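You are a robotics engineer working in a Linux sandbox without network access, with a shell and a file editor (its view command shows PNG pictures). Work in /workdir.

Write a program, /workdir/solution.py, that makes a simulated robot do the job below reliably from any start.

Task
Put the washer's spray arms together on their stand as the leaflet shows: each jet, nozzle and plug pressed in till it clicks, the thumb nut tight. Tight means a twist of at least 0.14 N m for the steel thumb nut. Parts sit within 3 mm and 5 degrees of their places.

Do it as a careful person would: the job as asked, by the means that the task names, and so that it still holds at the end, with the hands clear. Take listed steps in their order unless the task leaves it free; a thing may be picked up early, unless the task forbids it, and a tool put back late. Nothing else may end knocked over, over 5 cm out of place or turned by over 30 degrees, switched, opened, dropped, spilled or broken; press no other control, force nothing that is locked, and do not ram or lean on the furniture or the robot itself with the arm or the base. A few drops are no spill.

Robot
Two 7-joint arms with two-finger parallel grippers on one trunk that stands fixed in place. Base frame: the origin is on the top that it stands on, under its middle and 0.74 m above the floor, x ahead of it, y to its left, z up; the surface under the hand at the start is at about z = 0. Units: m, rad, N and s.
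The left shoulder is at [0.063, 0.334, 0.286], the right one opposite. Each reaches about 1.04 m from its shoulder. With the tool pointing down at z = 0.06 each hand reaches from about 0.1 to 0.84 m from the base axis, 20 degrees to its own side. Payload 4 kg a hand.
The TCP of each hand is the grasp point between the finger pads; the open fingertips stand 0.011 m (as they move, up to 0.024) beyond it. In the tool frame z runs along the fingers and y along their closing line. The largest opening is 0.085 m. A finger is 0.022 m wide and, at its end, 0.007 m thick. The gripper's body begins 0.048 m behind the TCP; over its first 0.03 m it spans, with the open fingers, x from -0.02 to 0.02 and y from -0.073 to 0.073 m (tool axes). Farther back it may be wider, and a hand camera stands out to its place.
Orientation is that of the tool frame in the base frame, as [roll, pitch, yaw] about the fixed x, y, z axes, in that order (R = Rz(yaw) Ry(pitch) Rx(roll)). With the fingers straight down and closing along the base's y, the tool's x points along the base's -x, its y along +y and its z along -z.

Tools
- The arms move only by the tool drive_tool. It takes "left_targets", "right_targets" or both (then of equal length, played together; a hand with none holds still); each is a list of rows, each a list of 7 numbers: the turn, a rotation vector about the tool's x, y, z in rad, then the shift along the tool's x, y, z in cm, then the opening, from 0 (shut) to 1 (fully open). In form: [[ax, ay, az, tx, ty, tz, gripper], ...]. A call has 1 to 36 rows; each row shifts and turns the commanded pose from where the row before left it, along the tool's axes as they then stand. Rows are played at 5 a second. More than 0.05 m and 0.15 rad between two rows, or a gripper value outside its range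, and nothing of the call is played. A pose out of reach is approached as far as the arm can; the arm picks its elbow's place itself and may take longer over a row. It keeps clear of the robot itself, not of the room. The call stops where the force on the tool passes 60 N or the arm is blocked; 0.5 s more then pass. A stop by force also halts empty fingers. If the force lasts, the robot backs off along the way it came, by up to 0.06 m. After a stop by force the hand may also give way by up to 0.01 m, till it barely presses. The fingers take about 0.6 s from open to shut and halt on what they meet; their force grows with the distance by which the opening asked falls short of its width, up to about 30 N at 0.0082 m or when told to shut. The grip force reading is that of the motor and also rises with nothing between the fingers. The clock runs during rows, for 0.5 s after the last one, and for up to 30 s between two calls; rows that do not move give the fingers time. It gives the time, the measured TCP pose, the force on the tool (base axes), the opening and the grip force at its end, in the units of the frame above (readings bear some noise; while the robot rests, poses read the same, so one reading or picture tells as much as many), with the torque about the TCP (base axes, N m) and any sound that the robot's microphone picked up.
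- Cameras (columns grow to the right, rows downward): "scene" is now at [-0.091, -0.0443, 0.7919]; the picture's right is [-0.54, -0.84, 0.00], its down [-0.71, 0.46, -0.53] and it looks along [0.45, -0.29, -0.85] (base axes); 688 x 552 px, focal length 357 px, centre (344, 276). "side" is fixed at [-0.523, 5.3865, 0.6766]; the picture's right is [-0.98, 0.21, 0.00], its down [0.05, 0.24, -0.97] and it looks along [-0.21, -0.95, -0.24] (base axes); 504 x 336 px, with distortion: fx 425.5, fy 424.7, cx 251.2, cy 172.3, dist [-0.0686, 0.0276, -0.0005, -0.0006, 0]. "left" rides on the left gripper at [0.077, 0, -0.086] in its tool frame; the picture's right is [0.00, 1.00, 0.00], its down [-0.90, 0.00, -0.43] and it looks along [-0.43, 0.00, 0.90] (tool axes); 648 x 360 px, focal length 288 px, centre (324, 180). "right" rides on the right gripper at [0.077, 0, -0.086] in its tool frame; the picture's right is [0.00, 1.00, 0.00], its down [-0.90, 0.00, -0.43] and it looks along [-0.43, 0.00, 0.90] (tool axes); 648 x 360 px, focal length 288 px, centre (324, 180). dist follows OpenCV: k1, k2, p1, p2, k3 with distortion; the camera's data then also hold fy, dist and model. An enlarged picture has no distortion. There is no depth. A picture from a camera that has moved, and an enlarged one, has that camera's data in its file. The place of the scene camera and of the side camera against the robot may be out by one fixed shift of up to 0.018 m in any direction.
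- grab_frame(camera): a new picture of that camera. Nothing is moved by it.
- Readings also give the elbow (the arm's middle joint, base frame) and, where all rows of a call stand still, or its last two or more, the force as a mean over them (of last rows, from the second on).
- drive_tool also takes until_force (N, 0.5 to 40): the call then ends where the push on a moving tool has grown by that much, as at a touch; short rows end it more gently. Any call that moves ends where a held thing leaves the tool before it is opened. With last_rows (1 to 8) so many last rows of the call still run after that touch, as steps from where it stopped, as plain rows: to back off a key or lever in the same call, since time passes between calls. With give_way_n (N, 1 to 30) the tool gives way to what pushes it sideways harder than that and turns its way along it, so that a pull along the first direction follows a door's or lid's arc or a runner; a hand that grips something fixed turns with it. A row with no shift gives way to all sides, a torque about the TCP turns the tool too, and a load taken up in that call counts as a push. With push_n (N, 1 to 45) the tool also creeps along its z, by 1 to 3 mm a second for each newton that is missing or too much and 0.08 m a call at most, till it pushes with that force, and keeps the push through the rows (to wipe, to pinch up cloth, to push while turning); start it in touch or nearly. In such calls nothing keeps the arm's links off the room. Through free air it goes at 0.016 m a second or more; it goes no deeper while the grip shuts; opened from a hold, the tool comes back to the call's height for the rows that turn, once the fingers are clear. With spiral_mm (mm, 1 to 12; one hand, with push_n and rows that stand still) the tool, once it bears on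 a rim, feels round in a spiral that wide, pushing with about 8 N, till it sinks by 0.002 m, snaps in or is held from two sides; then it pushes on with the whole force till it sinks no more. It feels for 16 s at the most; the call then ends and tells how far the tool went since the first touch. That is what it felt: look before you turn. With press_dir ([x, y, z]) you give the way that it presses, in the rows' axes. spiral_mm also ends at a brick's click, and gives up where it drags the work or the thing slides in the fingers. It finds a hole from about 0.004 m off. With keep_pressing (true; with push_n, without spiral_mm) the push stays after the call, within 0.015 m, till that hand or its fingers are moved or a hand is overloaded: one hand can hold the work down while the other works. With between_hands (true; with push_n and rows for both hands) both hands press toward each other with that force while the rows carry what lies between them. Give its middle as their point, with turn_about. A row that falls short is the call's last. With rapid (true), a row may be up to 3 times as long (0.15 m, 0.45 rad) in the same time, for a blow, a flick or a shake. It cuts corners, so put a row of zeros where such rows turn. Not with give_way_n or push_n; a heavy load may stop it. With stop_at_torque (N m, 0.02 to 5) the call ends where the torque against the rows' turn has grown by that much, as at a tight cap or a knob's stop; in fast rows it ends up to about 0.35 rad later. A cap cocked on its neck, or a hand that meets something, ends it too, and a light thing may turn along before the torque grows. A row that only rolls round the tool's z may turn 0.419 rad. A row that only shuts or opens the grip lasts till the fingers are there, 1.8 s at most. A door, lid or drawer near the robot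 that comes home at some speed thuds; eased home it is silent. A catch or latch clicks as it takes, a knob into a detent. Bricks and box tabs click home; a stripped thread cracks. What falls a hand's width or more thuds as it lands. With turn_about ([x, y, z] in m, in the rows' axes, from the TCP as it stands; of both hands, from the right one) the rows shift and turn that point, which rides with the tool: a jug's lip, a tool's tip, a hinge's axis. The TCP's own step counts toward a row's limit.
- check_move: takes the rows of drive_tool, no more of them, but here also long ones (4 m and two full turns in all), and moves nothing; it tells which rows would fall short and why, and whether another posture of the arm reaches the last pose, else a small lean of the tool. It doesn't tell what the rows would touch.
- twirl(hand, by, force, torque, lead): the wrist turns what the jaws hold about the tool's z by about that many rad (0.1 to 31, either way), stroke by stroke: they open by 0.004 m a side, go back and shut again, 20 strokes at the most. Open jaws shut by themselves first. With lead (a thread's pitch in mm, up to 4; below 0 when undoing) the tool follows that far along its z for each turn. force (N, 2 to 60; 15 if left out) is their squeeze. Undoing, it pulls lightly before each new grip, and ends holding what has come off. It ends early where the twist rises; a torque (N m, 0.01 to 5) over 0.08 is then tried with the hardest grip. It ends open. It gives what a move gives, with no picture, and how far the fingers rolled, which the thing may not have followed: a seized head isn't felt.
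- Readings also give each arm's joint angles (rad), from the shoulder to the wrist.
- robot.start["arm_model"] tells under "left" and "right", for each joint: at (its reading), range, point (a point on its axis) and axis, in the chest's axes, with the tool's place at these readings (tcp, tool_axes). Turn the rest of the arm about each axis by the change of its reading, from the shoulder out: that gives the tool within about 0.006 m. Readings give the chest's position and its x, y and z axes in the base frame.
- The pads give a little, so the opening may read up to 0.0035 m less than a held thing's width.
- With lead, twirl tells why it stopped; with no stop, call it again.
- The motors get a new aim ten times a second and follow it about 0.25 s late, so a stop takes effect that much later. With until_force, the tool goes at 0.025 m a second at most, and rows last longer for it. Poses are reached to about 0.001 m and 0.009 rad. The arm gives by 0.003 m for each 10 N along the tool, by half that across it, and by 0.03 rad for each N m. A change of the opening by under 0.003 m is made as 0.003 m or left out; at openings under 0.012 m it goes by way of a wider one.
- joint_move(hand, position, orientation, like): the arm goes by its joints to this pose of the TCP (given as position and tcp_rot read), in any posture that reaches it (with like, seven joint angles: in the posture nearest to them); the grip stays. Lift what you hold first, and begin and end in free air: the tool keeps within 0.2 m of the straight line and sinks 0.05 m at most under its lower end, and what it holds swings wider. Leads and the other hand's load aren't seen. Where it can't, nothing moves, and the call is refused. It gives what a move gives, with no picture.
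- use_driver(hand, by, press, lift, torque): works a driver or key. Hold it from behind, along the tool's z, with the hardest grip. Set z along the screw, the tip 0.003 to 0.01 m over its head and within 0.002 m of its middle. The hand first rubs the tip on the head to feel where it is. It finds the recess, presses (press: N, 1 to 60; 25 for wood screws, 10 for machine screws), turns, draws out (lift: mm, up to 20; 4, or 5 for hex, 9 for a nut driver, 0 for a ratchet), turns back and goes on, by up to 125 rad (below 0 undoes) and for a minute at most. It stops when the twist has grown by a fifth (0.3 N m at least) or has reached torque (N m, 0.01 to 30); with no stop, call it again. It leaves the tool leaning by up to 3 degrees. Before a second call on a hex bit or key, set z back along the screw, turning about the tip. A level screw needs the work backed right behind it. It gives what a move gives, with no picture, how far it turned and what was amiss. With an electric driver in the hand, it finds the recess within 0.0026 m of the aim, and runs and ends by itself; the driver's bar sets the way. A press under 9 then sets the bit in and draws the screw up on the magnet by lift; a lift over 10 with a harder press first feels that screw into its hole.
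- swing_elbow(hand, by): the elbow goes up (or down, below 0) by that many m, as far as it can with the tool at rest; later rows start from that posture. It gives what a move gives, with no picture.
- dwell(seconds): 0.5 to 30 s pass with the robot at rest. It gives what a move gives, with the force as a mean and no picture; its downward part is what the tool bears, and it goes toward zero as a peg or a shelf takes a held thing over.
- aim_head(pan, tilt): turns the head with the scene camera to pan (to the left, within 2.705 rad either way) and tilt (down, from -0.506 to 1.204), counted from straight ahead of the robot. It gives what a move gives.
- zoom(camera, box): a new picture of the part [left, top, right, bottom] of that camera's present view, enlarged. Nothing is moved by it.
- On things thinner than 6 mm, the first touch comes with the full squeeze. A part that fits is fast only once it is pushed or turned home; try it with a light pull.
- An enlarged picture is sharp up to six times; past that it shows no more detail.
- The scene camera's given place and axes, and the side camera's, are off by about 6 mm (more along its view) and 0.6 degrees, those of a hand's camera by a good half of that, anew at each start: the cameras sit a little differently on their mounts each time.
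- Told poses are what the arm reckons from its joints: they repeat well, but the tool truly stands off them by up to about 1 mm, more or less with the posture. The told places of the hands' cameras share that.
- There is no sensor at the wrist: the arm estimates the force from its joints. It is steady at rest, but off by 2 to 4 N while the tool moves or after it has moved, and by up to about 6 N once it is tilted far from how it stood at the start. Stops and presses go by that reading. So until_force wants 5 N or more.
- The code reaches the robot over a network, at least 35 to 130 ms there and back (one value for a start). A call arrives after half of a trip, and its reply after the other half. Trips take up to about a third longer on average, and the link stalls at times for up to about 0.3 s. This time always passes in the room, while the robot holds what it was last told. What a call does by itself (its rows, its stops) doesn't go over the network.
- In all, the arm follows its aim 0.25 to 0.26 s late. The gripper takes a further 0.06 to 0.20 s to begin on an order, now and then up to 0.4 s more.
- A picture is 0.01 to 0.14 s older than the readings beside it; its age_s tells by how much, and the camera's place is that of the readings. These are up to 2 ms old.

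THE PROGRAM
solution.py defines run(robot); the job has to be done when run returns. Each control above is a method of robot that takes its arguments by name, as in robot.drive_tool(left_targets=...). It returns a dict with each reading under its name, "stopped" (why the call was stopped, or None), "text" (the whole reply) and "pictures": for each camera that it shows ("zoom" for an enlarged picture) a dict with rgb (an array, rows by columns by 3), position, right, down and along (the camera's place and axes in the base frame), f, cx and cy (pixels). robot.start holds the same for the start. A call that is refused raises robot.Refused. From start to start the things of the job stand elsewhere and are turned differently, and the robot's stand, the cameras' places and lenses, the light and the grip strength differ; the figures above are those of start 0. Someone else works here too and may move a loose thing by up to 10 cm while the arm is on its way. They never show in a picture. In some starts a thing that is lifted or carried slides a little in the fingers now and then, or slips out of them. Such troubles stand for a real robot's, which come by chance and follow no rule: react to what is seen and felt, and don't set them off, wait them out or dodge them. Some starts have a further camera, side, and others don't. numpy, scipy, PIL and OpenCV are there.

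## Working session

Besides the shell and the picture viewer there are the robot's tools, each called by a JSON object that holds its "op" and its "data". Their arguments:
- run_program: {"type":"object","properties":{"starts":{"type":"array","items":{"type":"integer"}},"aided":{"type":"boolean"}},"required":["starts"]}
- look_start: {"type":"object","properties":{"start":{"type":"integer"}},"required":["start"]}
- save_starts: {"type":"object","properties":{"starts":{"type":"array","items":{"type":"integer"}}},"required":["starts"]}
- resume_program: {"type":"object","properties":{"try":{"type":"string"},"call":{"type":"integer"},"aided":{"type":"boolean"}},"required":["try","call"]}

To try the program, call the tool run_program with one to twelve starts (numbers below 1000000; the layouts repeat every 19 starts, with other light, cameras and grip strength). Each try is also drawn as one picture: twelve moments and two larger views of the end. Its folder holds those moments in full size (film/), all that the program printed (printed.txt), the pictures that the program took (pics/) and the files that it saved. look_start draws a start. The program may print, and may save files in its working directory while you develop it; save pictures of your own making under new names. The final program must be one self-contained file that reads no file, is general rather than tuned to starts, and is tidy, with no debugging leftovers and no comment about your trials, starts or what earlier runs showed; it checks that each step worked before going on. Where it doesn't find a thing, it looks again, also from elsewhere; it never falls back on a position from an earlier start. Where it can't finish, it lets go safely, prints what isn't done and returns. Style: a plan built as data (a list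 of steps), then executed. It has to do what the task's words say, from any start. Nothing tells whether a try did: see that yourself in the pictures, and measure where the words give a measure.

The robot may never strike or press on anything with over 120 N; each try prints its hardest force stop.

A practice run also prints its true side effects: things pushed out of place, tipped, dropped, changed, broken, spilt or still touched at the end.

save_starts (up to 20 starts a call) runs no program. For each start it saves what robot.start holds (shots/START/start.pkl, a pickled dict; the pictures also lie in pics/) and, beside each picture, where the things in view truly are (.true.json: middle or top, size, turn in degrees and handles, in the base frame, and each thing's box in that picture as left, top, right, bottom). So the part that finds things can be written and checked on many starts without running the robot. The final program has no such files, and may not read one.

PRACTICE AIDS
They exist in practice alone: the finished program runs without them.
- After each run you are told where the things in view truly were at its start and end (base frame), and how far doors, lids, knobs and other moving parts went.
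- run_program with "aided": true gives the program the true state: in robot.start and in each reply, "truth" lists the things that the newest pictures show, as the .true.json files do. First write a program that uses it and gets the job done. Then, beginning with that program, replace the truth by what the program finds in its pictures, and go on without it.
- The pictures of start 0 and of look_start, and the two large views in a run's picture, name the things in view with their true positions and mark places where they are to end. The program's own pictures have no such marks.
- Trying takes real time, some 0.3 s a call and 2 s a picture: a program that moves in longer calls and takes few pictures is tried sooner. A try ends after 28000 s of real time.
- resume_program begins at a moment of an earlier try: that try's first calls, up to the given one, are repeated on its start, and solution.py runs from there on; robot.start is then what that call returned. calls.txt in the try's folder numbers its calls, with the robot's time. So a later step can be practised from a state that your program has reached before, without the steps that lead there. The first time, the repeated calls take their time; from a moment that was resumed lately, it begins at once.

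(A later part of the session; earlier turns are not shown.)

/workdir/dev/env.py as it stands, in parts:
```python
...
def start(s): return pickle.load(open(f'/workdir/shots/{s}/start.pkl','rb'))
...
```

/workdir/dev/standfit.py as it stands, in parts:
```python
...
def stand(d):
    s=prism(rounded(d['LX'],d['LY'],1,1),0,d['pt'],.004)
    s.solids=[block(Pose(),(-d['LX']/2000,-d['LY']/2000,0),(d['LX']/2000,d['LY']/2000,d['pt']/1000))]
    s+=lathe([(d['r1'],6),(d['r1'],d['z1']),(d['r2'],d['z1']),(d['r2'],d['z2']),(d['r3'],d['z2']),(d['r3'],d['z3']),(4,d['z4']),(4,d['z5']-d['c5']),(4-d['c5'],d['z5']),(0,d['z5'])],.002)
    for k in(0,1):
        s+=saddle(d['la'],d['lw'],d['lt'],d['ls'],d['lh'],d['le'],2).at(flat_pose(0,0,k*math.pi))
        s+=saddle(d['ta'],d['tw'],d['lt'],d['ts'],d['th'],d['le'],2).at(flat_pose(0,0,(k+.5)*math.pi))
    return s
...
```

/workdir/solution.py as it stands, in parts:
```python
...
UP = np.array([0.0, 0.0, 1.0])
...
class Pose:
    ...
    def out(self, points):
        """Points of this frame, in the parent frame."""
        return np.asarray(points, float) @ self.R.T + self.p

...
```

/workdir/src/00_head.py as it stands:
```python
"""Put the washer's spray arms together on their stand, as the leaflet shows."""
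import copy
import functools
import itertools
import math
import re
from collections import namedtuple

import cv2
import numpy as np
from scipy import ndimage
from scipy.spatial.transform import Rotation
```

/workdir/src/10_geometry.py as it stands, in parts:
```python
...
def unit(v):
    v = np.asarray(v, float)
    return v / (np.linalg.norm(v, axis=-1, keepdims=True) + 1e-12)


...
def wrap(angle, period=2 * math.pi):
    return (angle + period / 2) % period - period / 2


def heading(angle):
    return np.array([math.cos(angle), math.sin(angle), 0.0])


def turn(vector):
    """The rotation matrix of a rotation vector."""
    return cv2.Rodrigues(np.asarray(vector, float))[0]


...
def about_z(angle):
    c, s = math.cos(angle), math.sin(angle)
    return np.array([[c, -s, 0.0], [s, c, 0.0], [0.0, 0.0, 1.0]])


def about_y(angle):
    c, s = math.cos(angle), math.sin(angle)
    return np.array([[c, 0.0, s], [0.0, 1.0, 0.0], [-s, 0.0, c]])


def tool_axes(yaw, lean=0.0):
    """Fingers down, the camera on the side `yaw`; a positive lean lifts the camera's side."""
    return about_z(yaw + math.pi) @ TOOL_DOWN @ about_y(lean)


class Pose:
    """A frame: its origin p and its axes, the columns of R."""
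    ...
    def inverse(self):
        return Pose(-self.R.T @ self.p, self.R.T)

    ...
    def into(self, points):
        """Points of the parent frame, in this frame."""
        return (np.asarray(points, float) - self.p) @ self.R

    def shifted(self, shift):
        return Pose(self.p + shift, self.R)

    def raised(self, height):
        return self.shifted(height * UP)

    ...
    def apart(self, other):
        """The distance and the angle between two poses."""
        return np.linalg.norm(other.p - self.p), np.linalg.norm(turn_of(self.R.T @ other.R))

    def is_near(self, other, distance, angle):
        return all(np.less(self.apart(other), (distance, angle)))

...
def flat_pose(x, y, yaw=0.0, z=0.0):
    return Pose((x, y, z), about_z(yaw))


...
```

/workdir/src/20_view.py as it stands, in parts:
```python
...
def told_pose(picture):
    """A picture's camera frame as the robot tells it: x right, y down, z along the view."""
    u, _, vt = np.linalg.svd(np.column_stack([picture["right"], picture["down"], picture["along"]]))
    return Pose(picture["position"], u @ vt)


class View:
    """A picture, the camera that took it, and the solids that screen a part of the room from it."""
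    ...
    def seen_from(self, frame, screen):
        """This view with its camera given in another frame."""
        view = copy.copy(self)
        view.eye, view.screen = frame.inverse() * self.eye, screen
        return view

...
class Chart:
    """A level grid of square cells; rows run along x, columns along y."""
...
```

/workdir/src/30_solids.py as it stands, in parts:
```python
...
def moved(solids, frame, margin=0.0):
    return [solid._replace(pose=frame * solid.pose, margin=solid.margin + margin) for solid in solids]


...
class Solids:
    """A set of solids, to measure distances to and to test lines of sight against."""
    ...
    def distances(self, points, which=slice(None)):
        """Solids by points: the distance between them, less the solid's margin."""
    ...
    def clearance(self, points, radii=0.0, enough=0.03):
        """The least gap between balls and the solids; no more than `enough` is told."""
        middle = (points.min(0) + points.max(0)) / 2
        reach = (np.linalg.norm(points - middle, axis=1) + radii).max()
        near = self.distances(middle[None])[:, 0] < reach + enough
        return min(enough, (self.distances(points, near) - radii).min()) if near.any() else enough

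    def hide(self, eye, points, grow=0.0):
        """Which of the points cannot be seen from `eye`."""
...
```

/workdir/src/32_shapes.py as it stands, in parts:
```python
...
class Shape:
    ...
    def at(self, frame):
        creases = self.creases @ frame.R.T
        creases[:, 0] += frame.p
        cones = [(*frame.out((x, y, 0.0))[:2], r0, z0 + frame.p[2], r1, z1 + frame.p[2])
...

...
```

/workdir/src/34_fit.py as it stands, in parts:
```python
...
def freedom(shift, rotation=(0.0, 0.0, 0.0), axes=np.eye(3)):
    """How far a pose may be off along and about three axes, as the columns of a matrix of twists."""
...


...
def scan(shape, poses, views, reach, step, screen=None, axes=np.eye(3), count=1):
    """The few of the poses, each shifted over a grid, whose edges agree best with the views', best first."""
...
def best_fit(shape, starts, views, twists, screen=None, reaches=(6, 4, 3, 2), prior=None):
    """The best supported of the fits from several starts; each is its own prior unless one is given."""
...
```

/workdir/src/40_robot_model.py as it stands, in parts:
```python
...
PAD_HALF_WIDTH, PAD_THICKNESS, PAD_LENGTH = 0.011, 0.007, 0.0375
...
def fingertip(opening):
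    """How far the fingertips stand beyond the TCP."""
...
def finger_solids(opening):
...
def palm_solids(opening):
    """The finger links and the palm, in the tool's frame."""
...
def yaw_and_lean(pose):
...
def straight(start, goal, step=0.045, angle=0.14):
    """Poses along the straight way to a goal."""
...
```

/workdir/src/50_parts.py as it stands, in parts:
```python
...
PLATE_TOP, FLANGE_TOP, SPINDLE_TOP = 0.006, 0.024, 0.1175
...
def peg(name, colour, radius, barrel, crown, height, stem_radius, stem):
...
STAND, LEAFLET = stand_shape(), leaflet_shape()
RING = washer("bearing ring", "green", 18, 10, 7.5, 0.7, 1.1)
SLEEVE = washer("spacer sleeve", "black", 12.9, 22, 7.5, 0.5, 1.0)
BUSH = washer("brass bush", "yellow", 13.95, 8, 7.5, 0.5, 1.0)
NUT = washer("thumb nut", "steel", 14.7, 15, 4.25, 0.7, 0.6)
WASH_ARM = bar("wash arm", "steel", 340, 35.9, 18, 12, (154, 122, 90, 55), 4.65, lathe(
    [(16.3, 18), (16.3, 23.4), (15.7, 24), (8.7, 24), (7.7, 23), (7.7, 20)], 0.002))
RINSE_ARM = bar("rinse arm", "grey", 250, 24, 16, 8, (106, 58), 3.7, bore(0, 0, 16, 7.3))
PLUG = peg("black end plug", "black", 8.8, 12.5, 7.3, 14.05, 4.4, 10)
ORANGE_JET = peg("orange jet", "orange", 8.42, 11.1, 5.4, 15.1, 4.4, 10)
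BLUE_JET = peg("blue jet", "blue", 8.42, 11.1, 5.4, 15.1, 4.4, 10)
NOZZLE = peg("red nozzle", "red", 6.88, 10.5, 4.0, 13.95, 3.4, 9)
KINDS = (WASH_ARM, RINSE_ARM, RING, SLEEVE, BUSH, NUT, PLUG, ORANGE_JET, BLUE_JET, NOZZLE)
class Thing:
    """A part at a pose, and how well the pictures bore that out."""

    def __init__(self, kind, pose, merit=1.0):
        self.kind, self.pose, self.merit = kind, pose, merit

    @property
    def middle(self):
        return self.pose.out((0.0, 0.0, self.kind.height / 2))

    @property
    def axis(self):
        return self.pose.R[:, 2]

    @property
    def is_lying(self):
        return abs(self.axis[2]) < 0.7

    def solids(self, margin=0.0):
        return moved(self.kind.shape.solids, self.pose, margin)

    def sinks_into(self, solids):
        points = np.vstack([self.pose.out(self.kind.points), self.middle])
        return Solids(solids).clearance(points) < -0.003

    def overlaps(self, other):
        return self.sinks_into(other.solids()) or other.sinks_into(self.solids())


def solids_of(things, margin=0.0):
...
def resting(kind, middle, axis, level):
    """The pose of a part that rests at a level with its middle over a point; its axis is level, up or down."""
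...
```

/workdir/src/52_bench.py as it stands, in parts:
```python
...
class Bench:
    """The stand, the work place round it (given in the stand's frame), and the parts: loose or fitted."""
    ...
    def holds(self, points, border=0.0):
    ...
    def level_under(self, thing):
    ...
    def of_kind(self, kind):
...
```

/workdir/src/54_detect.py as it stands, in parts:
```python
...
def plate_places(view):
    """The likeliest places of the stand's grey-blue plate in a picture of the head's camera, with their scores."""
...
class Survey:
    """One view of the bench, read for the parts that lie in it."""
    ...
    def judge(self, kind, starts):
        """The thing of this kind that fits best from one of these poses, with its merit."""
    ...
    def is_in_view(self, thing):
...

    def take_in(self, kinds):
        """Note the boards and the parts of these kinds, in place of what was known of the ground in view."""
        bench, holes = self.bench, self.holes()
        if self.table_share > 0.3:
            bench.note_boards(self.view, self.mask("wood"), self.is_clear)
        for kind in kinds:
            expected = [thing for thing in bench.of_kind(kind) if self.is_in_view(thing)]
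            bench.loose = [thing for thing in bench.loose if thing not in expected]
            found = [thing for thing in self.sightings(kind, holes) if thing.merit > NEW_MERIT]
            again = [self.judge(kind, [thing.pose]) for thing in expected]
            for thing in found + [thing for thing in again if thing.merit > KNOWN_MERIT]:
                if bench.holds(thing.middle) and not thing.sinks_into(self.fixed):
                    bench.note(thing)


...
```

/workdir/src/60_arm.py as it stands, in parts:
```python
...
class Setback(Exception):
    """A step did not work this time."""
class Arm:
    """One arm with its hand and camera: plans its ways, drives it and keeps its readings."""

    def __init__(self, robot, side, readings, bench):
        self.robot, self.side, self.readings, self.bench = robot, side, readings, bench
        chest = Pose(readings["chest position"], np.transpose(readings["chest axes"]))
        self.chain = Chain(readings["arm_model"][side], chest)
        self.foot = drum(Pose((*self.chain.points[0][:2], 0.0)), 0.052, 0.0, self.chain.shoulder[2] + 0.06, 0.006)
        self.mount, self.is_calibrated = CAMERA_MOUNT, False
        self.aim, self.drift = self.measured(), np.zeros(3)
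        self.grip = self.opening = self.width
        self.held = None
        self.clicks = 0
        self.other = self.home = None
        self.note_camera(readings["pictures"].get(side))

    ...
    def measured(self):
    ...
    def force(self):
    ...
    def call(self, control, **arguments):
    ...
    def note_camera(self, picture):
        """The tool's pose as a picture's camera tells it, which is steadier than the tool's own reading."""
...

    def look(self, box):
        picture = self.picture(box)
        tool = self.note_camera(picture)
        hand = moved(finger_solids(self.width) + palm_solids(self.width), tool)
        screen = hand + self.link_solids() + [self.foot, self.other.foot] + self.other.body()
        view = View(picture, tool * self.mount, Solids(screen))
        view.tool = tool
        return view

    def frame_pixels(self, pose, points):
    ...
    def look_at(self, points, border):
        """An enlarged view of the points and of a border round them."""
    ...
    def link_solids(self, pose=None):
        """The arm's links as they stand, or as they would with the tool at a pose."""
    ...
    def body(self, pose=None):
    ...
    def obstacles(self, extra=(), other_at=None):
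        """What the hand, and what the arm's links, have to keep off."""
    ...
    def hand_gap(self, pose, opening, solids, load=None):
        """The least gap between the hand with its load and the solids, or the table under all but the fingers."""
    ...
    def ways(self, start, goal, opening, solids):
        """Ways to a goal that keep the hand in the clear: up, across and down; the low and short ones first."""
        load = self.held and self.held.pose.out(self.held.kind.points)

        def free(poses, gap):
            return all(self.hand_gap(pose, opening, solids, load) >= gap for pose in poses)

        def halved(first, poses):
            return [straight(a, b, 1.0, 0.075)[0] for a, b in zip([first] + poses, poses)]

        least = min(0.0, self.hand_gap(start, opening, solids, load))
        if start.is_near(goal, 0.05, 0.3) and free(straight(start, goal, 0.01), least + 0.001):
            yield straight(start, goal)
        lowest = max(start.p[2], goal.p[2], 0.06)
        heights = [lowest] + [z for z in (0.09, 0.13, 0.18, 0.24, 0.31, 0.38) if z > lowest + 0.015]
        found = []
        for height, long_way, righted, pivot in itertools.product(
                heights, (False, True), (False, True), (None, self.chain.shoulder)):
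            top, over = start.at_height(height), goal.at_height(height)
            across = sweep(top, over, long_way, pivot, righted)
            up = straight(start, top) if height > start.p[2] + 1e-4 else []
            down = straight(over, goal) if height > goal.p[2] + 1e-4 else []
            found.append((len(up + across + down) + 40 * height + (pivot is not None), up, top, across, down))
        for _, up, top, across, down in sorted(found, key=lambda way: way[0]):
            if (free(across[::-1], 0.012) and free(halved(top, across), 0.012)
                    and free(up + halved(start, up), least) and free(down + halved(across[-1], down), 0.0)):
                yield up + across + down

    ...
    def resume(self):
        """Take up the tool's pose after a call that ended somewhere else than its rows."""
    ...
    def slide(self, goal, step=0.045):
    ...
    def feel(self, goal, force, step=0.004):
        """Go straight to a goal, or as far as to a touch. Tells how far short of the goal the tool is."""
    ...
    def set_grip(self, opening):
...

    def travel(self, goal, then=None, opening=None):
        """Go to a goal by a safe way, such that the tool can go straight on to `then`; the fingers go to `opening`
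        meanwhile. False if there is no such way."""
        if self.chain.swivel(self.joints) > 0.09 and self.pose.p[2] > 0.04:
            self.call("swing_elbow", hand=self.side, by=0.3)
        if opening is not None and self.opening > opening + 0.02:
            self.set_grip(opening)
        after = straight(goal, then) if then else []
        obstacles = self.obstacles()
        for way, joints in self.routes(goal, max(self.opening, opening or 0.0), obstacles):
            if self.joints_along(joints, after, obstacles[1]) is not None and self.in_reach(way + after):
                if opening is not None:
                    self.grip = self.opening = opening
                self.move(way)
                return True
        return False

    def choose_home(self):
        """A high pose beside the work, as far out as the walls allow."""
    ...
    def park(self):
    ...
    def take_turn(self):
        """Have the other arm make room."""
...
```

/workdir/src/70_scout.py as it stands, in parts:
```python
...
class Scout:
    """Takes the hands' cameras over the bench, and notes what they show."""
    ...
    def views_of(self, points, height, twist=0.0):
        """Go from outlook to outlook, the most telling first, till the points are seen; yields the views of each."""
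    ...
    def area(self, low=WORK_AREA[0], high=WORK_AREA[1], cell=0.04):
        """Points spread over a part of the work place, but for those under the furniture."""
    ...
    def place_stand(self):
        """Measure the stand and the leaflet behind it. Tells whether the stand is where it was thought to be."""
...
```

```bash
cd /workdir; python3 - <<'E'
p='src/60_arm.py';s=open(p).read()
s=s.replace('''        view = View(picture, tool * self.mount, Solids(screen))
        view.tool = tool
        return view
''','''        return View(picture, tool * self.mount, Solids(screen))
''')
open(p,'w').write(s)
p='src/54_detect.py';s=open(p).read()
s=s.replace('''    def take_in(self, kinds):
        """Note the boards and the parts of these kinds, in place of what was known of the ground in view."""''','''    def take_in(self, kinds, focus=None):
        """Note the boards and the parts of these kinds, in place of the focus and of all that should be in view."""''')
s=s.replace("if self.is_in_view(thing)]","if thing is focus or self.is_in_view(thing)]")
s=s.replace("again = [self.judge(kind, [thing.pose]) for thing in expected]","again = [self.judge(kind, [thing.pose.raised(bench.level_under(thing) - thing.foot)]) for thing in expected]")
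open(p,'w').write(s)
p='src/50_parts.py';s=open(p).read()
s=s.replace('''    @property
    def is_lying(self):''','''    @property
    def points(self):
        return self.pose.out(self.kind.points)

    @property
    def foot(self):
        return self.points[:, 2].min()

    @property
    def is_lying(self):''')
s=s.replace("points = np.vstack([self.pose.out(self.kind.points), self.middle])\n        return Solids(solids).clearance(points) < -0.003","return Solids(solids).clearance(np.vstack([self.points, self.middle])) < -0.003")
open(p,'w').write(s)
p='src/60_arm.py';s=open(p).read()
s=s.replace("load = self.held and self.held.pose.out(self.held.kind.points)","load = self.held and self.held.points")
open(p,'w').write(s)
p='src/70_scout.py';s=open(p).read()
a=s.index("    def take_in")
s=s[:a]+'''    def take_in(self, views, focus=None):
        for view in views:
            Survey(view, self.bench).take_in(self.kinds, focus)

    def survey(self):
        for views in self.views_of(self.area(), 0.45):
            self.take_in(views)

    def search(self, kind, count=1, near=None):
        """Look round a place, or else everywhere, from other sides and closer by, till so many loose parts of a kind
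        are known."""
        rounds = [(self.area(), 0.42, 0.4), (self.area(cell=0.03), 0.28, 0.0), (self.area(cell=0.03), 0.33, 0.4)]
        if near is not None:
            middle = self.bench.stand.into(near)[:2]
            rounds = [(self.area(middle - 0.14, middle + 0.14, 0.02), 0.36, 0.0)]
        for points, height, twist in rounds:
            for views in self.views_of(points, height, twist):
                self.take_in(views)
                if len(self.bench.of_kind(kind)) >= count:
                    return
'''
open(p,'w').write(s)
E
cat > src/62_grasps.py <<'E'
# ---------------------------------------------------------------- ways of holding a part

YAWS = np.arange(24) * math.pi / 12
FINGER_GAP = 0.0012

# A grasp's style is the same for all that hold a part alike; it is None if the part cannot be fitted that way.
Grasp = namedtuple("Grasp", "cost pose width style")


def pinch(point, floor, yaw, lean, width, by_front=False):
    """The tool's pose with the pads' lowest corner at the height `floor`, and their middle (or their front edge)
    level with a point."""
    height, slope = point[2] - floor, max(math.tan(abs(lean)), 1e-6)
    back, front = -height * slope, min(height / slope, 2 * PAD_HALF_WIDTH / math.cos(lean) - height * slope)
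    side, axes = math.copysign(1, lean), tool_axes(yaw, lean)
    corner = point - height * UP - side * (front if by_front else (back + front) / 2) * heading(yaw)
    return Pose(corner - axes @ (-side * PAD_HALF_WIDTH, 0.0, fingertip(width)), axes)


def bar_grasps(thing, level):
    kind, width = thing.kind, 2 * thing.kind.radius
    for yaw, offset, lean in itertools.product((thing.pose.yaw, thing.pose.yaw + math.pi),
                                               (0.0, 0.01, -0.01, 0.02, -0.02, 0.03, -0.03, 0.05, -0.05, 0.08, -0.08),
                                               (0.0, 0.2, -0.2, 0.4, -0.4, 0.6)):
        if abs(offset) < 0.04 or kind is RINSE_ARM:
            point = (*thing.pose.p[:2], level + 0.65 * kind.height) + offset * heading(yaw)
            cost = (45 if kind is WASH_ARM else 20) * abs(offset) + 1.2 * abs(lean)
            yield Grasp(cost, pinch(point, level + 0.002, yaw, lean, width), width, (offset, lean))


def upright_grasps(thing, level):
    kind, width = thing.kind, 2 * thing.kind.radius
    floor = level + max(0.0015, kind.height - 0.012)
    point = np.array([*thing.middle[:2], (floor + 2 * (level + kind.height)) / 3])
    for yaw, lean in itertools.product(YAWS, (0.0, 0.25, -0.25, 0.5, -0.5, 0.65, 0.8, 1.0)):
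        can_fit = kind.form == "washer" and (kind is not NUT or lean == 0)
        yield Grasp(abs(lean), pinch(point, floor, yaw, lean, width), width, (lean,) if can_fit else None)


def lying_grasps(thing, level):
    """Grasps across the barrel, from end to end, and for a peg those that leave its stem standing out."""
    kind, width, floor = thing.kind, 2 * thing.kind.radius, level + FINGER_GAP
    stemward = math.atan2(-thing.axis[1], -thing.axis[0])

    def on_axis(z):
        return np.array([*thing.pose.out((0.0, 0.0, z))[:2], level + kind.radius])

    for side, lean in itertools.product((0.0, math.pi), (0.0, 0.3, -0.3, 0.55, -0.55, 0.8, 1.0)):
        pose = pinch(on_axis(kind.barrel / 2), floor, stemward + side, lean, width)
        yield Grasp(0.8 * abs(lean), pose, width, None)
    length = kind.height + kind.stem
    for side, lean in itertools.product((math.pi / 2, -math.pi / 2), (0.0, 0.3, -0.3, 0.6)):
        pose = pinch(on_axis(kind.height - length / 2), floor, stemward + side, lean, length)
        yield Grasp(0.5 + 0.8 * abs(lean), pose, length, None)
    for cost, lean in ((0.0, 0.9), (0.25, 1.02), (0.4, 0.78)) if kind.form == "peg" else ():
        yield Grasp(cost, pinch(on_axis(0.004), floor, stemward, lean, width, by_front=True), width, (lean,))


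def grasps(thing, level):
    if thing.kind.form == "bar":
        return bar_grasps(thing, level)
    return lying_grasps(thing, level) if thing.is_lying else upright_grasps(thing, level)


def finger_foot(pose, width):
    """The height of the pads' lowest corner."""
    return min(pose.out((x, y, fingertip(width)))[2] for x in (-PAD_HALF_WIDTH, PAD_HALF_WIDTH)
               for y in (-width / 2, width / 2))


def placing(held, width, goal, level):
    """The tool's pose that brings a held part to a goal, or as close over it as keeps the fingers above a level;
    and by how much that falls short."""
    pose = goal * held.pose.inverse()
    short = max(0.0, level + 0.0009 - finger_foot(pose, width))
    return pose.raised(short), short


def rolled(held, pose):
    """A lying part's pose, rolled about its axis so that the fingers that hold it point down as far as they can."""
    fingers, down = held.pose.R[2], -pose.R[2]
    return pose * flat_pose(0, 0, math.atan2(down[1], down[0]) - math.atan2(fingers[1], fingers[0]))
E
cat > src/72_planner.py <<'E'
# ---------------------------------------------------------------- choosing arms, grasps and poses

# The tool goes straight from `hover` to `pose` with the fingers at `opening`; from the hover its camera sees `watch`.
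Move = namedtuple("Move", "cost arm pose hover opening watch thing grasp", defaults=((), None, None))


def seat_hover(seat):
    """How high over its seat a part is held to be lined up."""
    return seat.kind.stem + 0.008 if seat.kind.form == "peg" else SPINDLE_TOP + 0.02 - seat.pose.p[2]


class Planner:
    """Ranks the moves that are possible on the bench as it is known now, with the other arm at home."""

    def __init__(self, bench, arms, shunned, extra=()):
        self.bench, self.arms, self.shunned, self.extra = bench, arms, shunned, list(extra)
        self.obstacles = {arm: arm.obstacles(extra, arm.other.home) for arm in arms}
        self.seat_costs = {}

    def journey(self, arm, pose):
        distance, angle = arm.pose.apart(pose)
        return 0.6 * min(distance, 0.3) + 0.25 * min(angle, 0.6) + 0.05 * angle + 0.4 * (not arm.other.is_parked)

    def strain(self, move):
        """What a move costs by its nearness to things and to the joints' ends; None if it cannot be made."""
        arm, (for_hand, for_links) = move.arm, self.obstacles[move.arm]
        ease = arm.ease(move.pose, for_links)
        if ease < 0.06 or arm.hand_gap(move.pose, move.opening, for_hand) < 0.0003:
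            return None
        ease, gap = min(ease, arm.ease(move.hover, for_links)), 0.005
        if ease < 0.06 or len(move.watch) and for_hand.hide(move.hover.out(arm.mount.p), move.watch).any():
            return None
        for pose in straight(move.pose.shifted(0.005 * unit(move.hover.p - move.pose.p)), move.hover, 0.012) + [
                move.pose.shifted(0.005 * unit(move.hover.p - move.pose.p))]:
            gap = min(gap, arm.hand_gap(pose, move.opening, for_hand))
            if gap < 0.0003:
                return None
        failures = sum(one.arm is arm and one.pose.is_near(move.pose, 0.02, 0.1) for one in self.shunned)
        return 3 * max(0.0, 0.4 - ease) + 200 * (0.005 - gap) + 1.5 * failures if failures < 3 else None

    def ranked(self, moves, strain=None):
        """The possible ones of the moves, the cheapest first; each is examined only when it may be next."""
        waiting = []
        for number, move in enumerate(sorted(moves, key=lambda move: move.cost)):
            while waiting and waiting[0][0] <= move.cost:
                yield heapq.heappop(waiting)[-1]
            extra = (strain or self.strain)(move)
            if extra is not None:
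                heapq.heappush(waiting, (move.cost + extra, number, move._replace(cost=move.cost + extra)))
        yield from (entry[-1] for entry in sorted(waiting))

    def best(self, moves, strain=None):
        return next(self.ranked(moves, strain), None)

    # fitting

    def seatings(self, arm, held, width, seat, from_here=True):
        """Moves that bring a held part to its seat."""
        kind, tool = seat.kind, held.pose.inverse()
        turns = (0.0, math.pi) if kind.form == "bar" else YAWS - yaw_and_lean(tool)[0] - seat.pose.yaw
        watch = seat.pose.out([0.004 * heading(a) + 0.0015 * UP for a in YAWS[::6]]) if kind.form == "peg" else ()
        for angle in turns:
            goal = seat.pose * flat_pose(0, 0, angle)
            pose, short = placing(held, width, goal.raised(0.25 * kind.stem), seat.pose.p[2])
            if short < (0.5 * kind.stem or 0.004):
                hover = (goal * tool).raised(seat_hover(seat))
                yield Move(self.journey(arm, hover) if from_here else 0.0, arm, pose, hover, width + 0.007, watch)

    def seat_cost(self, move, seat):
        """What it costs to fit a part that was taken by this move; None if that cannot be done."""
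        key = move.arm, move.grasp.style
        if key not in self.seat_costs:
            held = Thing(seat.kind, move.pose.inverse() * move.thing.pose)
            best = self.best(self.seatings(move.arm, held, move.grasp.width, seat, from_here=False))
            self.seat_costs[key] = best and best.cost
        return self.seat_costs[key]

    def presses(self, peg):
        """Moves that set the shut fingers on the head of a peg that stands in its hole."""
        top = peg.pose.out((0.0, 0.0, peg.kind.height))
        for arm, yaw, lean in itertools.product(self.arms, YAWS, (0.0, 0.35, -0.35, 0.7, -0.7)):
            axes = tool_axes(yaw, lean)
            tip = (-np.sign(lean) * (PAD_HALF_WIDTH - 0.001), 0.0, fingertip(0.0))
            pose = Pose(top + (0.0003 + 0.001 * abs(math.sin(lean))) * UP - axes @ tip, axes).raised(0.001)
            hover = pose.raised(0.024)
            yield Move(self.journey(arm, hover) + 1.5 * abs(lean), arm, pose, hover, 0.0, [top + 0.002 * UP])

    # taking and laying down

    def picks(self, thing, to_fit, from_here=True):
        """Moves that take a thing: any, or those after which it can be fitted."""
        watch = [(*thing.middle[:2], thing.points[:, 2].max() + 0.001)]
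        rise = 0.09 if thing.kind.form == "bar" else 0.035
        for grasp in grasps(thing, self.bench.level_under(thing)):
            if grasp.style is None and to_fit:
                continue
            hovers = [(0.0, grasp.pose.raised(rise))]
            if grasp.pose.R[2, 2] > -0.95:
                hovers.append((0.3, grasp.pose.shifted(-(rise + 0.01) * grasp.pose.R[:, 2])))
            for arm, (slanted, hover), (narrow, gap) in itertools.product(self.arms, hovers, ((0.0, 0.012), (0.3, 0.007))):
                cost = grasp.cost + slanted + narrow + (self.journey(arm, hover) if from_here else 0.0)
                yield Move(cost, arm, grasp.pose, hover, grasp.width + gap, watch, thing, grasp)

    def direct_pick(self, things, seat, from_here=True):
        """The best move that takes one of the things in such a way that it can be fitted at once."""
        def strain(move):
            costs = [self.seat_cost(move, seat) if seat else 0.0]
            costs += [self.strain(move)] if costs[0] is not None else []
            return None if None in costs else sum(costs)

        return self.best([move for thing in things for move in self.picks(thing, True, from_here)], strain)

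    def berths(self, kind, seat, origin):
        """Free places on the table, each with the cost of going by it, where a part lies well to be fitted."""
        bench, goal = self.bench, (seat.pose if seat else self.bench.stand).p
        solids = Solids(bench.solids() + self.extra + [arm.foot for arm in self.arms])
        spots = bench.stand.out(Chart(WORK_AREA[0] + 0.1, WORK_AREA[1] - 0.1, 0.04).points(0.0).reshape(-1, 3))
        spots = spots[solids.distances(spots).min(0) > 0.045]
        detours = np.linalg.norm(spots - origin, axis=1) + 1.3 * np.linalg.norm(spots - goal, axis=1)
        found = []
        for index in np.argsort(detours):
            for angle in YAWS[::2] if kind.form != "washer" else (0.0,):
                lying = resting(kind, spots[index], heading(angle), 0.0)
                thing = Thing(kind, lying if kind.form == "peg" else flat_pose(*spots[index, :2], angle))
                if solids.clearance(thing.points) > 0.025 and bench.holds(thing.points, 0.05).all():
                    pick = self.direct_pick([thing], seat, from_here=False)
                    found += [(pick.cost + 2 * detours[index], thing, pick.cost)] if pick else []
            if len(found) > (25 if kind.form == "washer" else 90):
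                break
        return found

    def layings(self, arm, held, width, berths, start):
        """Moves that lay a held part down at one of the berths."""
        if held.kind is SLEEVE and held.axis[2] > 0:
            held = Thing(SLEEVE, held.pose * Pose((0.0, 0.0, SLEEVE.height), about_y(math.pi)))
        for cost, berth, _ in berths:
            if held.kind.form == "washer":
                goals = [berth.pose * flat_pose(0, 0, angle) for angle in YAWS[::3]]
            else:
                goals = [rolled(held, berth.pose) if berth.is_lying else berth.pose]
            for goal in goals:
                pose, short = placing(held, width, goal.raised(0.0003), 0.0)
                if short < 0.003:
                    yield Move(cost + 0.15 * start.apart(pose)[1] + 300 * short, arm, pose, pose.raised(0.03),
                               width + 0.01, (), Thing(held.kind, goal))

    def shifting_pick(self, things, berths):
        """The best move that takes one of the things in such a way that it can be laid down at a berth."""
        for move in itertools.islice(self.ranked(move for thing in things for move in self.picks(thing, False)), 40):
            held = Thing(move.thing.kind, move.pose.inverse() * move.thing.pose)
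            if self.best(self.layings(move.arm, held, move.grasp.width, berths, move.pose)):
                return move
        return None
E
sed -i 's/^import functools$/import functools\nimport heapq/' src/00_head.py
```

```text
(no output)
```

```bash
cd /workdir; python3 - <<'E'
p='src/72_planner.py';s=open(p).read()
s=s.replace('''class Planner:''','''def held_by(move):
    """The thing that a move takes, in the tool's frame; a sleeve's upper end is the one toward the hand."""
    kind, pose = move.thing.kind, move.pose.inverse() * move.thing.pose
    is_upside_down = kind is SLEEVE and pose.R[2, 2] > 0
    return Thing(kind, pose * Pose((0.0, 0.0, kind.height), about_y(math.pi)) if is_upside_down else pose)


class Planner:''')
s=s.replace('''        if held.kind is SLEEVE and held.axis[2] > 0:
            held = Thing(SLEEVE, held.pose * Pose((0.0, 0.0, SLEEVE.height), about_y(math.pi)))
        for cost, berth, _ in berths:
''','''        for cost, berth in berths:
''')
s=s.replace("[(pick.cost + 2 * detours[index], thing, pick.cost)]","[(pick.cost + 2 * detours[index], thing)]")
s=s.replace('''            held = Thing(move.thing.kind, move.pose.inverse() * move.thing.pose)
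            if self.best(self.layings(move.arm, held, move''','''            if self.best(self.layings(move.arm, held_by(move), move''')
s=s.replace('''            held = Thing(seat.kind, move.pose.inverse() * move.thing.pose)
            best = self.best(self.seatings(move.arm, held, move''','''            best = self.best(self.seatings(move.arm, held_by(move), move''')
s=s.replace('''        kind, tool = seat.kind, held.pose.inverse()
''','''        kind, tool = seat.kind, held.pose.inverse()
        if kind is NUT and held.axis[2] > -0.98:
            return
''')
s=s.replace('''        for pose in straight(move.pose.shifted(0.005 * unit(move.hover.p - move.pose.p)), move.hover, 0.012) + [
                move.pose.shifted(0.005 * unit(move.hover.p - move.pose.p))]:
''','''        lifted = move.pose.shifted(0.005 * unit(move.hover.p - move.pose.p))
        for pose in [lifted] + straight(lifted, move.hover, 0.012):
''')
s=s.replace('''            pose = Pose(top + (0.0003 + 0.001 * abs(math.sin(lean))) * UP - axes @ tip, axes).raised(0.001)
''','''            pose = Pose(top + 0.002 * UP - axes @ tip, axes)
''')
open(p,'w').write(s)
E
cat > src/74_gauges.py <<'E'
# ---------------------------------------------------------------- measuring at the stand


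def measure_hold(arm, view):
    """How the held part truly lies between the fingers."""
    held = arm.held
    own = view.seen_from(arm.pose, Solids(finger_solids(arm.width) + palm_solids(arm.width)))
    pads = Pose((0.0, 0.0, fingertip(arm.width) - 0.008))
    pitches = np.linspace(-0.09, 0.09, 7) if held.kind.form == "bar" else np.linspace(-0.4, 0.4, 9)
    poses = [pads * Pose(R=about_y(pitch)) * pads.inverse() * held.pose for pitch in pitches]
    starts = [held.pose] + scan(held.kind.shape, poses, [own], (0.006, 0.0, 0.006), 0.0008, count=3)
    return best_fit(held.kind.shape, starts, [own], freedom((0.003, 0.0004, 0.003), (0.01, 0.1, 0.01)), prior=held.pose)


def measure_seat(bench, view, seat):
    """Where a view shows a seat: by the arm that has the hole, or by the stand and what sits on its spindle."""
    if seat.kind.form == "peg":
        marks = [thing for thing in bench.fitted if thing.kind.form == "bar"][-1:]
        twists = freedom((0.002, 0.002, 0.0008), (0.003, 0.003, 0.01))
    else:
        marks = [thing for thing in bench.fitted if thing.kind.form == "washer"][-1:]
        twists = freedom((0.002, 0.002, 0.0008), (0.002, 0.002, 0.005))
    frame = Pose(seat.pose.p)
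    shapes = [thing.kind.shape.at(frame.inverse() * thing.pose) for thing in marks]
    others = solids_of(thing for thing in bench.fitted + bench.loose if thing not in marks)
    if seat.kind.form == "peg":
        others += moved(STAND.solids, bench.stand)
    else:
        shapes.append(STAND.at(frame.inverse() * bench.stand))
    shape, screen = sum(shapes[1:], shapes[0]), Solids(others)
    starts = [frame] + scan(shape, [frame], [view], (0.004, 0.004, 0.0), 0.0008, screen, count=2)
    result = best_fit(shape, starts, [view], twists, screen, prior=frame)
    return result._replace(pose=result.pose * frame.inverse() * seat.pose)


def measure_seated(bench, view, seat, most):
    """A part on its spindle or in its hole, no more than `most` over its seat, and how high it stands over it."""
    covered = copy.copy(view)
    covered.screen = Solids(view.screen.members + seat.solids() + moved(seat.solids(), Pose(most * UP / 2)))
    shown = measure_seat(bench, covered, seat).pose
    screen = Solids(moved(STAND.solids[:-12] if seat.kind.form == "bar" else STAND.solids, bench.stand, 0.0)
                    + solids_of(bench.fitted + bench.loose))
    starts = scan(seat.kind.shape, [shown.raised(most / 2)], [view], (0, 0, most / 2 + 0.001), 0.0006, screen, count=3)
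    result = best_fit(seat.kind.shape, starts, [view], freedom((0.0004, 0.0004, 0.002), (0.03, 0.03, 0.01)), screen)
    ends = [(side * seat.kind.half_length * (seat.kind.form == "bar"), 0.0, 0.0) for side in (1, -1)]
    return result, float(shown.into(result.pose.out(ends))[:, 2].max())
E
cat > src/80_fitter.py <<'E'
# ---------------------------------------------------------------- handling the parts

TOUCH = 8.0
NUT_TORQUE, NUT_PITCH = 0.25, 1.25


class Fitter:
    """Takes parts, lays them down, and fits them."""

    def __init__(self, bench, arms, scout):
        self.bench, self.arms, self.scout = bench, arms, scout
        self.shunned = []
        self.placed = None

    def planner(self, extra=()):
        return Planner(self.bench, self.arms, self.shunned, list(extra) + solids_of(filter(None, [self.placed])))

    @property
    def holder(self):
        return next((arm for arm in self.arms if arm.held), None)

    def approach(self, move, opening=None):
        """Go to a move's hover; a move to which there is no way is shunned from then on."""
        move.arm.take_turn()
        arrived = move.arm.travel(move.hover, move.pose, opening, solids_of(filter(None, [self.placed])))
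        if not arrived:
            self.shunned += [move] * 3
        return arrived

    def reach(self, choose, what):
        """Go to the hover of the best move to which there is a way."""
        for _ in range(8):
            move = choose()
            if move is None:
                break
            if self.approach(move, None if move.arm.held else move.opening):
                return move
        raise Setback(f"there is no way to {what}")

    # taking and laying down

    def fetch(self, choose, what):
        """Go to the part that `choose` names, look at it closely, and take it once the picture bears it out."""
        bench, fresh, looker = self.bench, [], None
        for _ in range(8):
            move = choose()
            if move is None:
                break
            arm, thing = move.arm, move.thing
            is_confirmed = thing in fresh and arm is looker and arm.pose.is_near(move.hover, 0.02, 0.45)
            if not self.approach(move, move.opening):
                continue
            if is_confirmed:
                return self.grip(move)
            before, looker = list(bench.loose), arm
            self.scout.take_in([arm.look_at(thing.points, 0.03)], thing)
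            fresh = [one for one in bench.loose if one not in before]
            count = sum(one.kind is thing.kind for one in before)
            if len(bench.of_kind(thing.kind)) < count:
                print(f"the {thing.kind.name} is not where it was: looking round")
                self.scout.search(thing.kind, count, thing.middle)
        raise Setback(f"there is no way to take {what}")

    def grip(self, move):
        arm, name = move.arm, move.thing.kind.name
        if arm.feel(move.pose, TOUCH) > 0.004:
            self.give_up(move, f"the fingers met something by the {name}")
        arm.set_grip(0.0)
        if not -0.0045 < arm.width - move.grasp.width < 0.003:
            arm.set_grip(move.opening)
            self.give_up(move, f"the fingers did not close on the {name}")
        arm.held, arm.opening = held_by(move), move.grasp.width
        self.bench.loose.remove(move.thing)
        arm.slide(move.pose.shifted(0.03 * unit(move.hover.p - move.pose.p)), 0.015)
        return arm

    def give_up(self, move, reason):
        self.shunned.append(move)
        move.arm.slide(move.hover)
        raise Setback(reason)

    def lay_down(self, arm, berths):
        def choose():
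            planner = self.planner()
            return planner.best(planner.layings(arm, arm.held, arm.opening, berths, arm.pose))

        move = self.reach(choose, f"lay down the {arm.held.kind.name}")
        arm.feel(move.pose, TOUCH)
        arm.held = None
        self.bench.loose.append(move.thing)
        arm.set_grip(move.opening)
        arm.slide(move.hover)

    def shift(self, kind, which, future=()):
        """Lay one of the parts that `which` lists at a free place."""
        berths = self.planner(future).berths(kind, None, which()[0].middle)
        self.lay_down(self.fetch(lambda: self.planner().shifting_pick(which(), berths), f"the {kind.name}"), berths)

    def take(self, seat):
        """Get a part for a seat into a hand that can fit it; by way of the table where it lies awkwardly."""
        bench, kind = self.bench, seat.kind

        @functools.lru_cache(maxsize=1)
        def berths():
            origin = self.holder.pose.p if self.holder else bench.of_kind(kind)[0].middle
            return self.planner().berths(kind, seat, origin)

        def choose():
            planner, things = self.planner(), bench.of_kind(kind)
            direct = planner.direct_pick(things, seat)
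            seat_costs = [cost for cost in planner.seat_costs.values() if cost is not None]
            if not things or direct and direct.cost < min(seat_costs) + (4.0 if kind.form == "bar" else 2.6):
                return direct
            return planner.shifting_pick(things, berths()) or direct

        for _ in range(4):
            if not self.holder and not bench.of_kind(kind):
                self.scout.search(kind)
                if not bench.of_kind(kind):
                    raise Setback(f"no {kind.name} is to be seen")
            arm, planner = self.holder or self.fetch(choose, f"a {kind.name}"), self.planner()
            if planner.best(planner.seatings(arm, arm.held, arm.opening, seat)):
                return arm
            self.lay_down(arm, berths())
        raise Setback(f"the {kind.name} cannot be held so that it fits")

    # fitting

    def line_up(self, arm, seat):
        """Bring the held part over its seat, till a picture of both shows it there. Gives the move that is left."""
        kind, error, is_seen = seat.kind, Pose(), False
        for _ in range(8):
            planner = self.planner()
            move = planner.best(planner.seatings(arm, arm.held, arm.opening, seat))
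            if move is None:
                break
            move = move._replace(pose=error * move.pose, hover=error * move.hover)
            is_lined_up = is_seen and arm.pose.is_near(move.hover, 0.002, 0.02 if kind.form == "bar" else 0.05)
            if not self.approach(move):
                continue
            if is_lined_up:
                return move
            mouth = seat.pose.p + UP * (0.0 if kind.form == "peg" else seat_hover(seat) - 0.04)
            view = arm.look_at(np.vstack([arm.pose.out(arm.held.points), mouth]), 0.009)
            hold = measure_hold(arm, view)
            if hold.support > 0.3:
                arm.held = Thing(kind, hold.pose)
            view.screen = arm.screen()
            shown = measure_seat(self.bench, view, seat)
            if shown.support > 0.25:
                turned = about_z(wrap(shown.pose.yaw - seat.pose.yaw) * (kind.form == "bar"))
                error = Pose(shown.pose.p, turned) * Pose(-seat.pose.p)
            is_seen = hold.support > 0.3 and shown.support > 0.25
            if not is_seen:
                self.shunned.append(move)
        raise Setback(f"the {kind.name} could not be lined up")

    def put(self, arm, seat):
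        """Bring the held part down into its hole or on the spindle, and let go of it."""
        kind = seat.kind
        for _ in range(3):
            move = self.line_up(arm, seat)
            if kind.form == "peg":
                arm.feel(move.pose, 11.0, 0.002)
            else:
                arm.slide(move.hover.raised(-0.015))
                arm.feel(move.pose, TOUCH + 2 * (kind is not NUT), 0.002 if kind is NUT else 0.005)
            height = (arm.measured().shifted(arm.drift) * arm.held.pose).p[2] - move.hover.out(arm.held.pose.p)[2] \
                + seat_hover(seat)
            if height < (kind.stem - 0.002 if kind.form == "peg" else 0.0135 if kind is NUT else 0.004):
                break
            arm.slide(move.hover)
        else:
            self.give_up(move, f"the {kind.name} does not go in")
        self.placed = Thing(kind, seat.pose.raised(max(height, 0.0)))
        if kind is NUT:
            self.tighten(arm)
        arm.held = None
        arm.set_grip(move.opening)
        arm.slide(move.hover if kind.form != "peg" else arm.pose.raised(0.025))
        return arm

    def tighten(self, arm):
        for _ in range(6):
            reply = arm.call("twirl", hand=arm.side, by=31.0, force=20.0, torque=NUT_TORQUE, lead=NUT_PITCH)
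            arm.resume()
            if reply["stopped"]:
                break

    def gauge(self, arm, seat, most):
        """Look at the placed part; gives how high it stands over its seat."""
        view = arm.look_at(np.vstack([seat.points, seat.points + most * UP]), 0.01)
        result, height = measure_seated(self.bench, view, seat, most)
        if result.support * min(1.0, result.seen / 0.3) < 0.35:
            return None
        self.placed = Thing(seat.kind, seat.pose.raised(max(height, 0.0)))
        self.shown = result.pose
        return height

    def press(self, seat, clicks):
        """Press the placed peg with the shut fingers till it clicks."""
        def choose():
            planner = self.planner()
            return planner.best(planner.presses(self.placed))

        move = self.reach(choose, f"press the {seat.kind.name}")
        arm, expected = move.arm, self.placed.pose.p
        height = self.gauge(arm, seat, seat.kind.stem + 0.002)
        if height is None:
            self.placed = None
            raise Setback(f"the {seat.kind.name} is not in its hole")
        touch = move.pose.shifted(self.shown.p - expected).raised(-0.002)
        arm.slide(touch.raised(0.003))
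        rest = arm.force[2]
        for depth in height + np.arange(0.004, 0.016, 0.0015):
            arm.slide(touch.raised(-depth), 0.002)
            if self.clicks > clicks or arm.force[2] - rest > 36:
                break
        arm.slide(touch.raised(0.026))
        return arm

    @property
    def clicks(self):
        return sum(arm.clicks for arm in self.arms)

    def fit_part(self, seat):
        kind = seat.kind
        if self.placed is None:
            arm = self.take(seat)
            self.clicks_before = self.clicks
            self.put(arm, seat)
        if kind.form == "peg":
            arm = self.press(seat, self.clicks_before)
        height = self.gauge(arm, seat, kind.stem + 0.002 if kind.form == "peg" else 0.016)
        if height is None:
            self.placed = None
            raise Setback(f"the {kind.name} is not in its place")
        if height > 0.002 or kind.form == "peg" and self.clicks == self.clicks_before:
            raise Setback(f"the {kind.name} is not home")
        self.placed = None
        self.bench.fitted.append(seat)

    def recover(self):
        arm = self.holder
        if arm and arm.width < 0.003:
            kind, place, arm.held = arm.held.kind, arm.pose.p, None
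            print(f"the {kind.name} has slipped from the fingers")
            self.scout.search(kind, len(self.bench.of_kind(kind)) + 1, place)

    def clear_stand(self, seats):
        """Move away the parts that the assembly would shut in."""
        for kind in KINDS[3:]:
            future = solids_of(seats[:max(n for n, seat in enumerate(seats) if seat.kind is kind)])

            def shut_in():
                planner, near = self.planner(future), Solids(future)
                things = [thing for thing in self.bench.of_kind(kind) if near.clearance(thing.points, enough=0.1) < 0.1]
                picks = [planner.direct_pick([thing], None, from_here=False) for thing in things]
                return [thing for thing, pick in zip(things, picks) if pick is None or pick.cost > 1.6]

            for _ in range(6):
                if not shut_in():
                    break
                try:
                    self.shift(kind, shut_in, solids_of(seats))
                except Setback as setback:
                    print(setback)
                    self.recover()
E
cat > src/90_plan.py <<'E'
# ---------------------------------------------------------------- the job

# A part, and its seat in the stand's frame: x, y and z in mm, and its turn.
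Step = namedtuple("Step", "kind x y z yaw", defaults=(0.0,))

PLAN = [
    Step(RING, 0, 0, 24),
    Step(WASH_ARM, 0, 0, 34, math.pi / 2),
    *[Step(kind, 0, side * y, 52) for kind, y in ((BLUE_JET, 55), (BLUE_JET, 90), (ORANGE_JET, 122), (PLUG, 154))
      for side in (1, -1)],
    Step(SLEEVE, 0, 0, 58),
    Step(RINSE_ARM, 0, 0, 80),
    *[Step(NOZZLE, side * x, 0, 96) for x in (58, 106) for side in (1, -1)],
    Step(BUSH, 0, 0, 96),
    Step(NUT, 0, 0, 104),
]
ATTEMPTS = 5


def stand_guesses(robot):
    """Places where the head's camera shows a plate like the stand's; it looks round if there is none."""
    picture = robot.start["pictures"]["scene"]
    for pan in (0.0, -0.7, 0.7, None):
        yield from (place for _, place in plate_places(View(picture, told_pose(picture))))
        if pan is not None:
            robot.aim_head(pan=pan, tilt=1.0)
            picture = robot.grab_frame(camera="scene")["pictures"]["scene"]


def set_up(robot):
    """Find the stand; gives the fitter that works at it, or None."""
    readings = dict(robot.start)
    arms = [Arm(robot, side, readings) for side in ("left", "right")]
    for place in stand_guesses(robot):
        bench = Bench(Pose(place))
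        for arm, other in zip(arms, arms[::-1]):
            arm.bench, arm.other = bench, other
            arm.choose_home()
        scout = Scout(bench, arms)
        if scout.place_stand():
            return Fitter(bench, arms, scout)
    return None


def carry_out(fitter, seat):
    for _ in range(ATTEMPTS):
        try:
            fitter.recover()
            fitter.fit_part(seat)
            return True
        except Setback as setback:
            print(setback)
    return False


def run(robot):
    fitter = set_up(robot)
    if fitter is None:
        print("Not done: the stand was not found.")
        return
    seats = [Thing(step.kind, fitter.bench.stand * flat_pose(step.x / 1000, step.y / 1000, step.yaw, step.z / 1000))
             for step in PLAN]
    fitter.scout.survey()
    fitter.clear_stand(seats)
    for seat in seats:
        if not carry_out(fitter, seat):
            break
    for arm in fitter.arms:
        arm.park()
    missing = [seat.kind.name for seat in seats if seat not in fitter.bench.fitted]
    print("Not done: " + ", ".join(missing) if missing else "The spray arms are put together.")
E
python3 - <<'E'
p='/workdir/src/60_arm.py';s=open(p).read()
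s=s.replace('''    def __init__(self, robot, side, readings, bench):
        self.robot, self.side, self.readings, self.bench = robot, side, readings, bench''','''    def __init__(self, robot, side, readings):
        self.robot, self.side, self.readings = robot, side, readings''')
s=s.replace("self.other = self.home = None","self.bench = self.other = self.home = None")
s=s.replace('''    def look(self, box):
        picture = self.picture(box)
        tool = self.note_camera(picture)
        hand = moved(finger_solids(self.width) + palm_solids(self.width), tool)
        screen = hand + self.link_solids() + [self.foot, self.other.foot] + self.other.body()
        return View(picture, tool * self.mount, Solids(screen))
''','''    def screen(self):
        """What the robot and its load hide from this hand's camera."""
        hand = finger_solids(self.width) + palm_solids(self.width) + (self.held.solids() if self.held else [])
        return Solids(moved(hand, self.pose) + self.link_solids() + [self.foot, self.other.foot] + self.other.body())

    def look(self, box):
        picture = self.picture(box)
        return View(picture, self.note_camera(picture) * self.mount, self.screen())
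''')
s=s.replace("def travel(self, goal, then=None, opening=None):","def travel(self, goal, then=None, opening=None, extra=()):")
s=s.replace("        obstacles = self.obstacles()\n        for way","        obstacles = self.obstacles(extra)\n        for way")
open(p,'w').write(s)
p='/workdir/src/74_gauges.py';s=open(p).read()
s=s.replace('''    screen = Solids(moved(STAND.solids[:-12] if seat.kind.form == "bar" else STAND.solids, bench.stand, 0.0)
                    + solids_of(bench.fitted + bench.loose))
''','''    screen = Solids(moved(STAND.solids, bench.stand) + solids_of(bench.fitted + bench.loose))
''')
open(p,'w').write(s)
E
```

```text
(no output)
```

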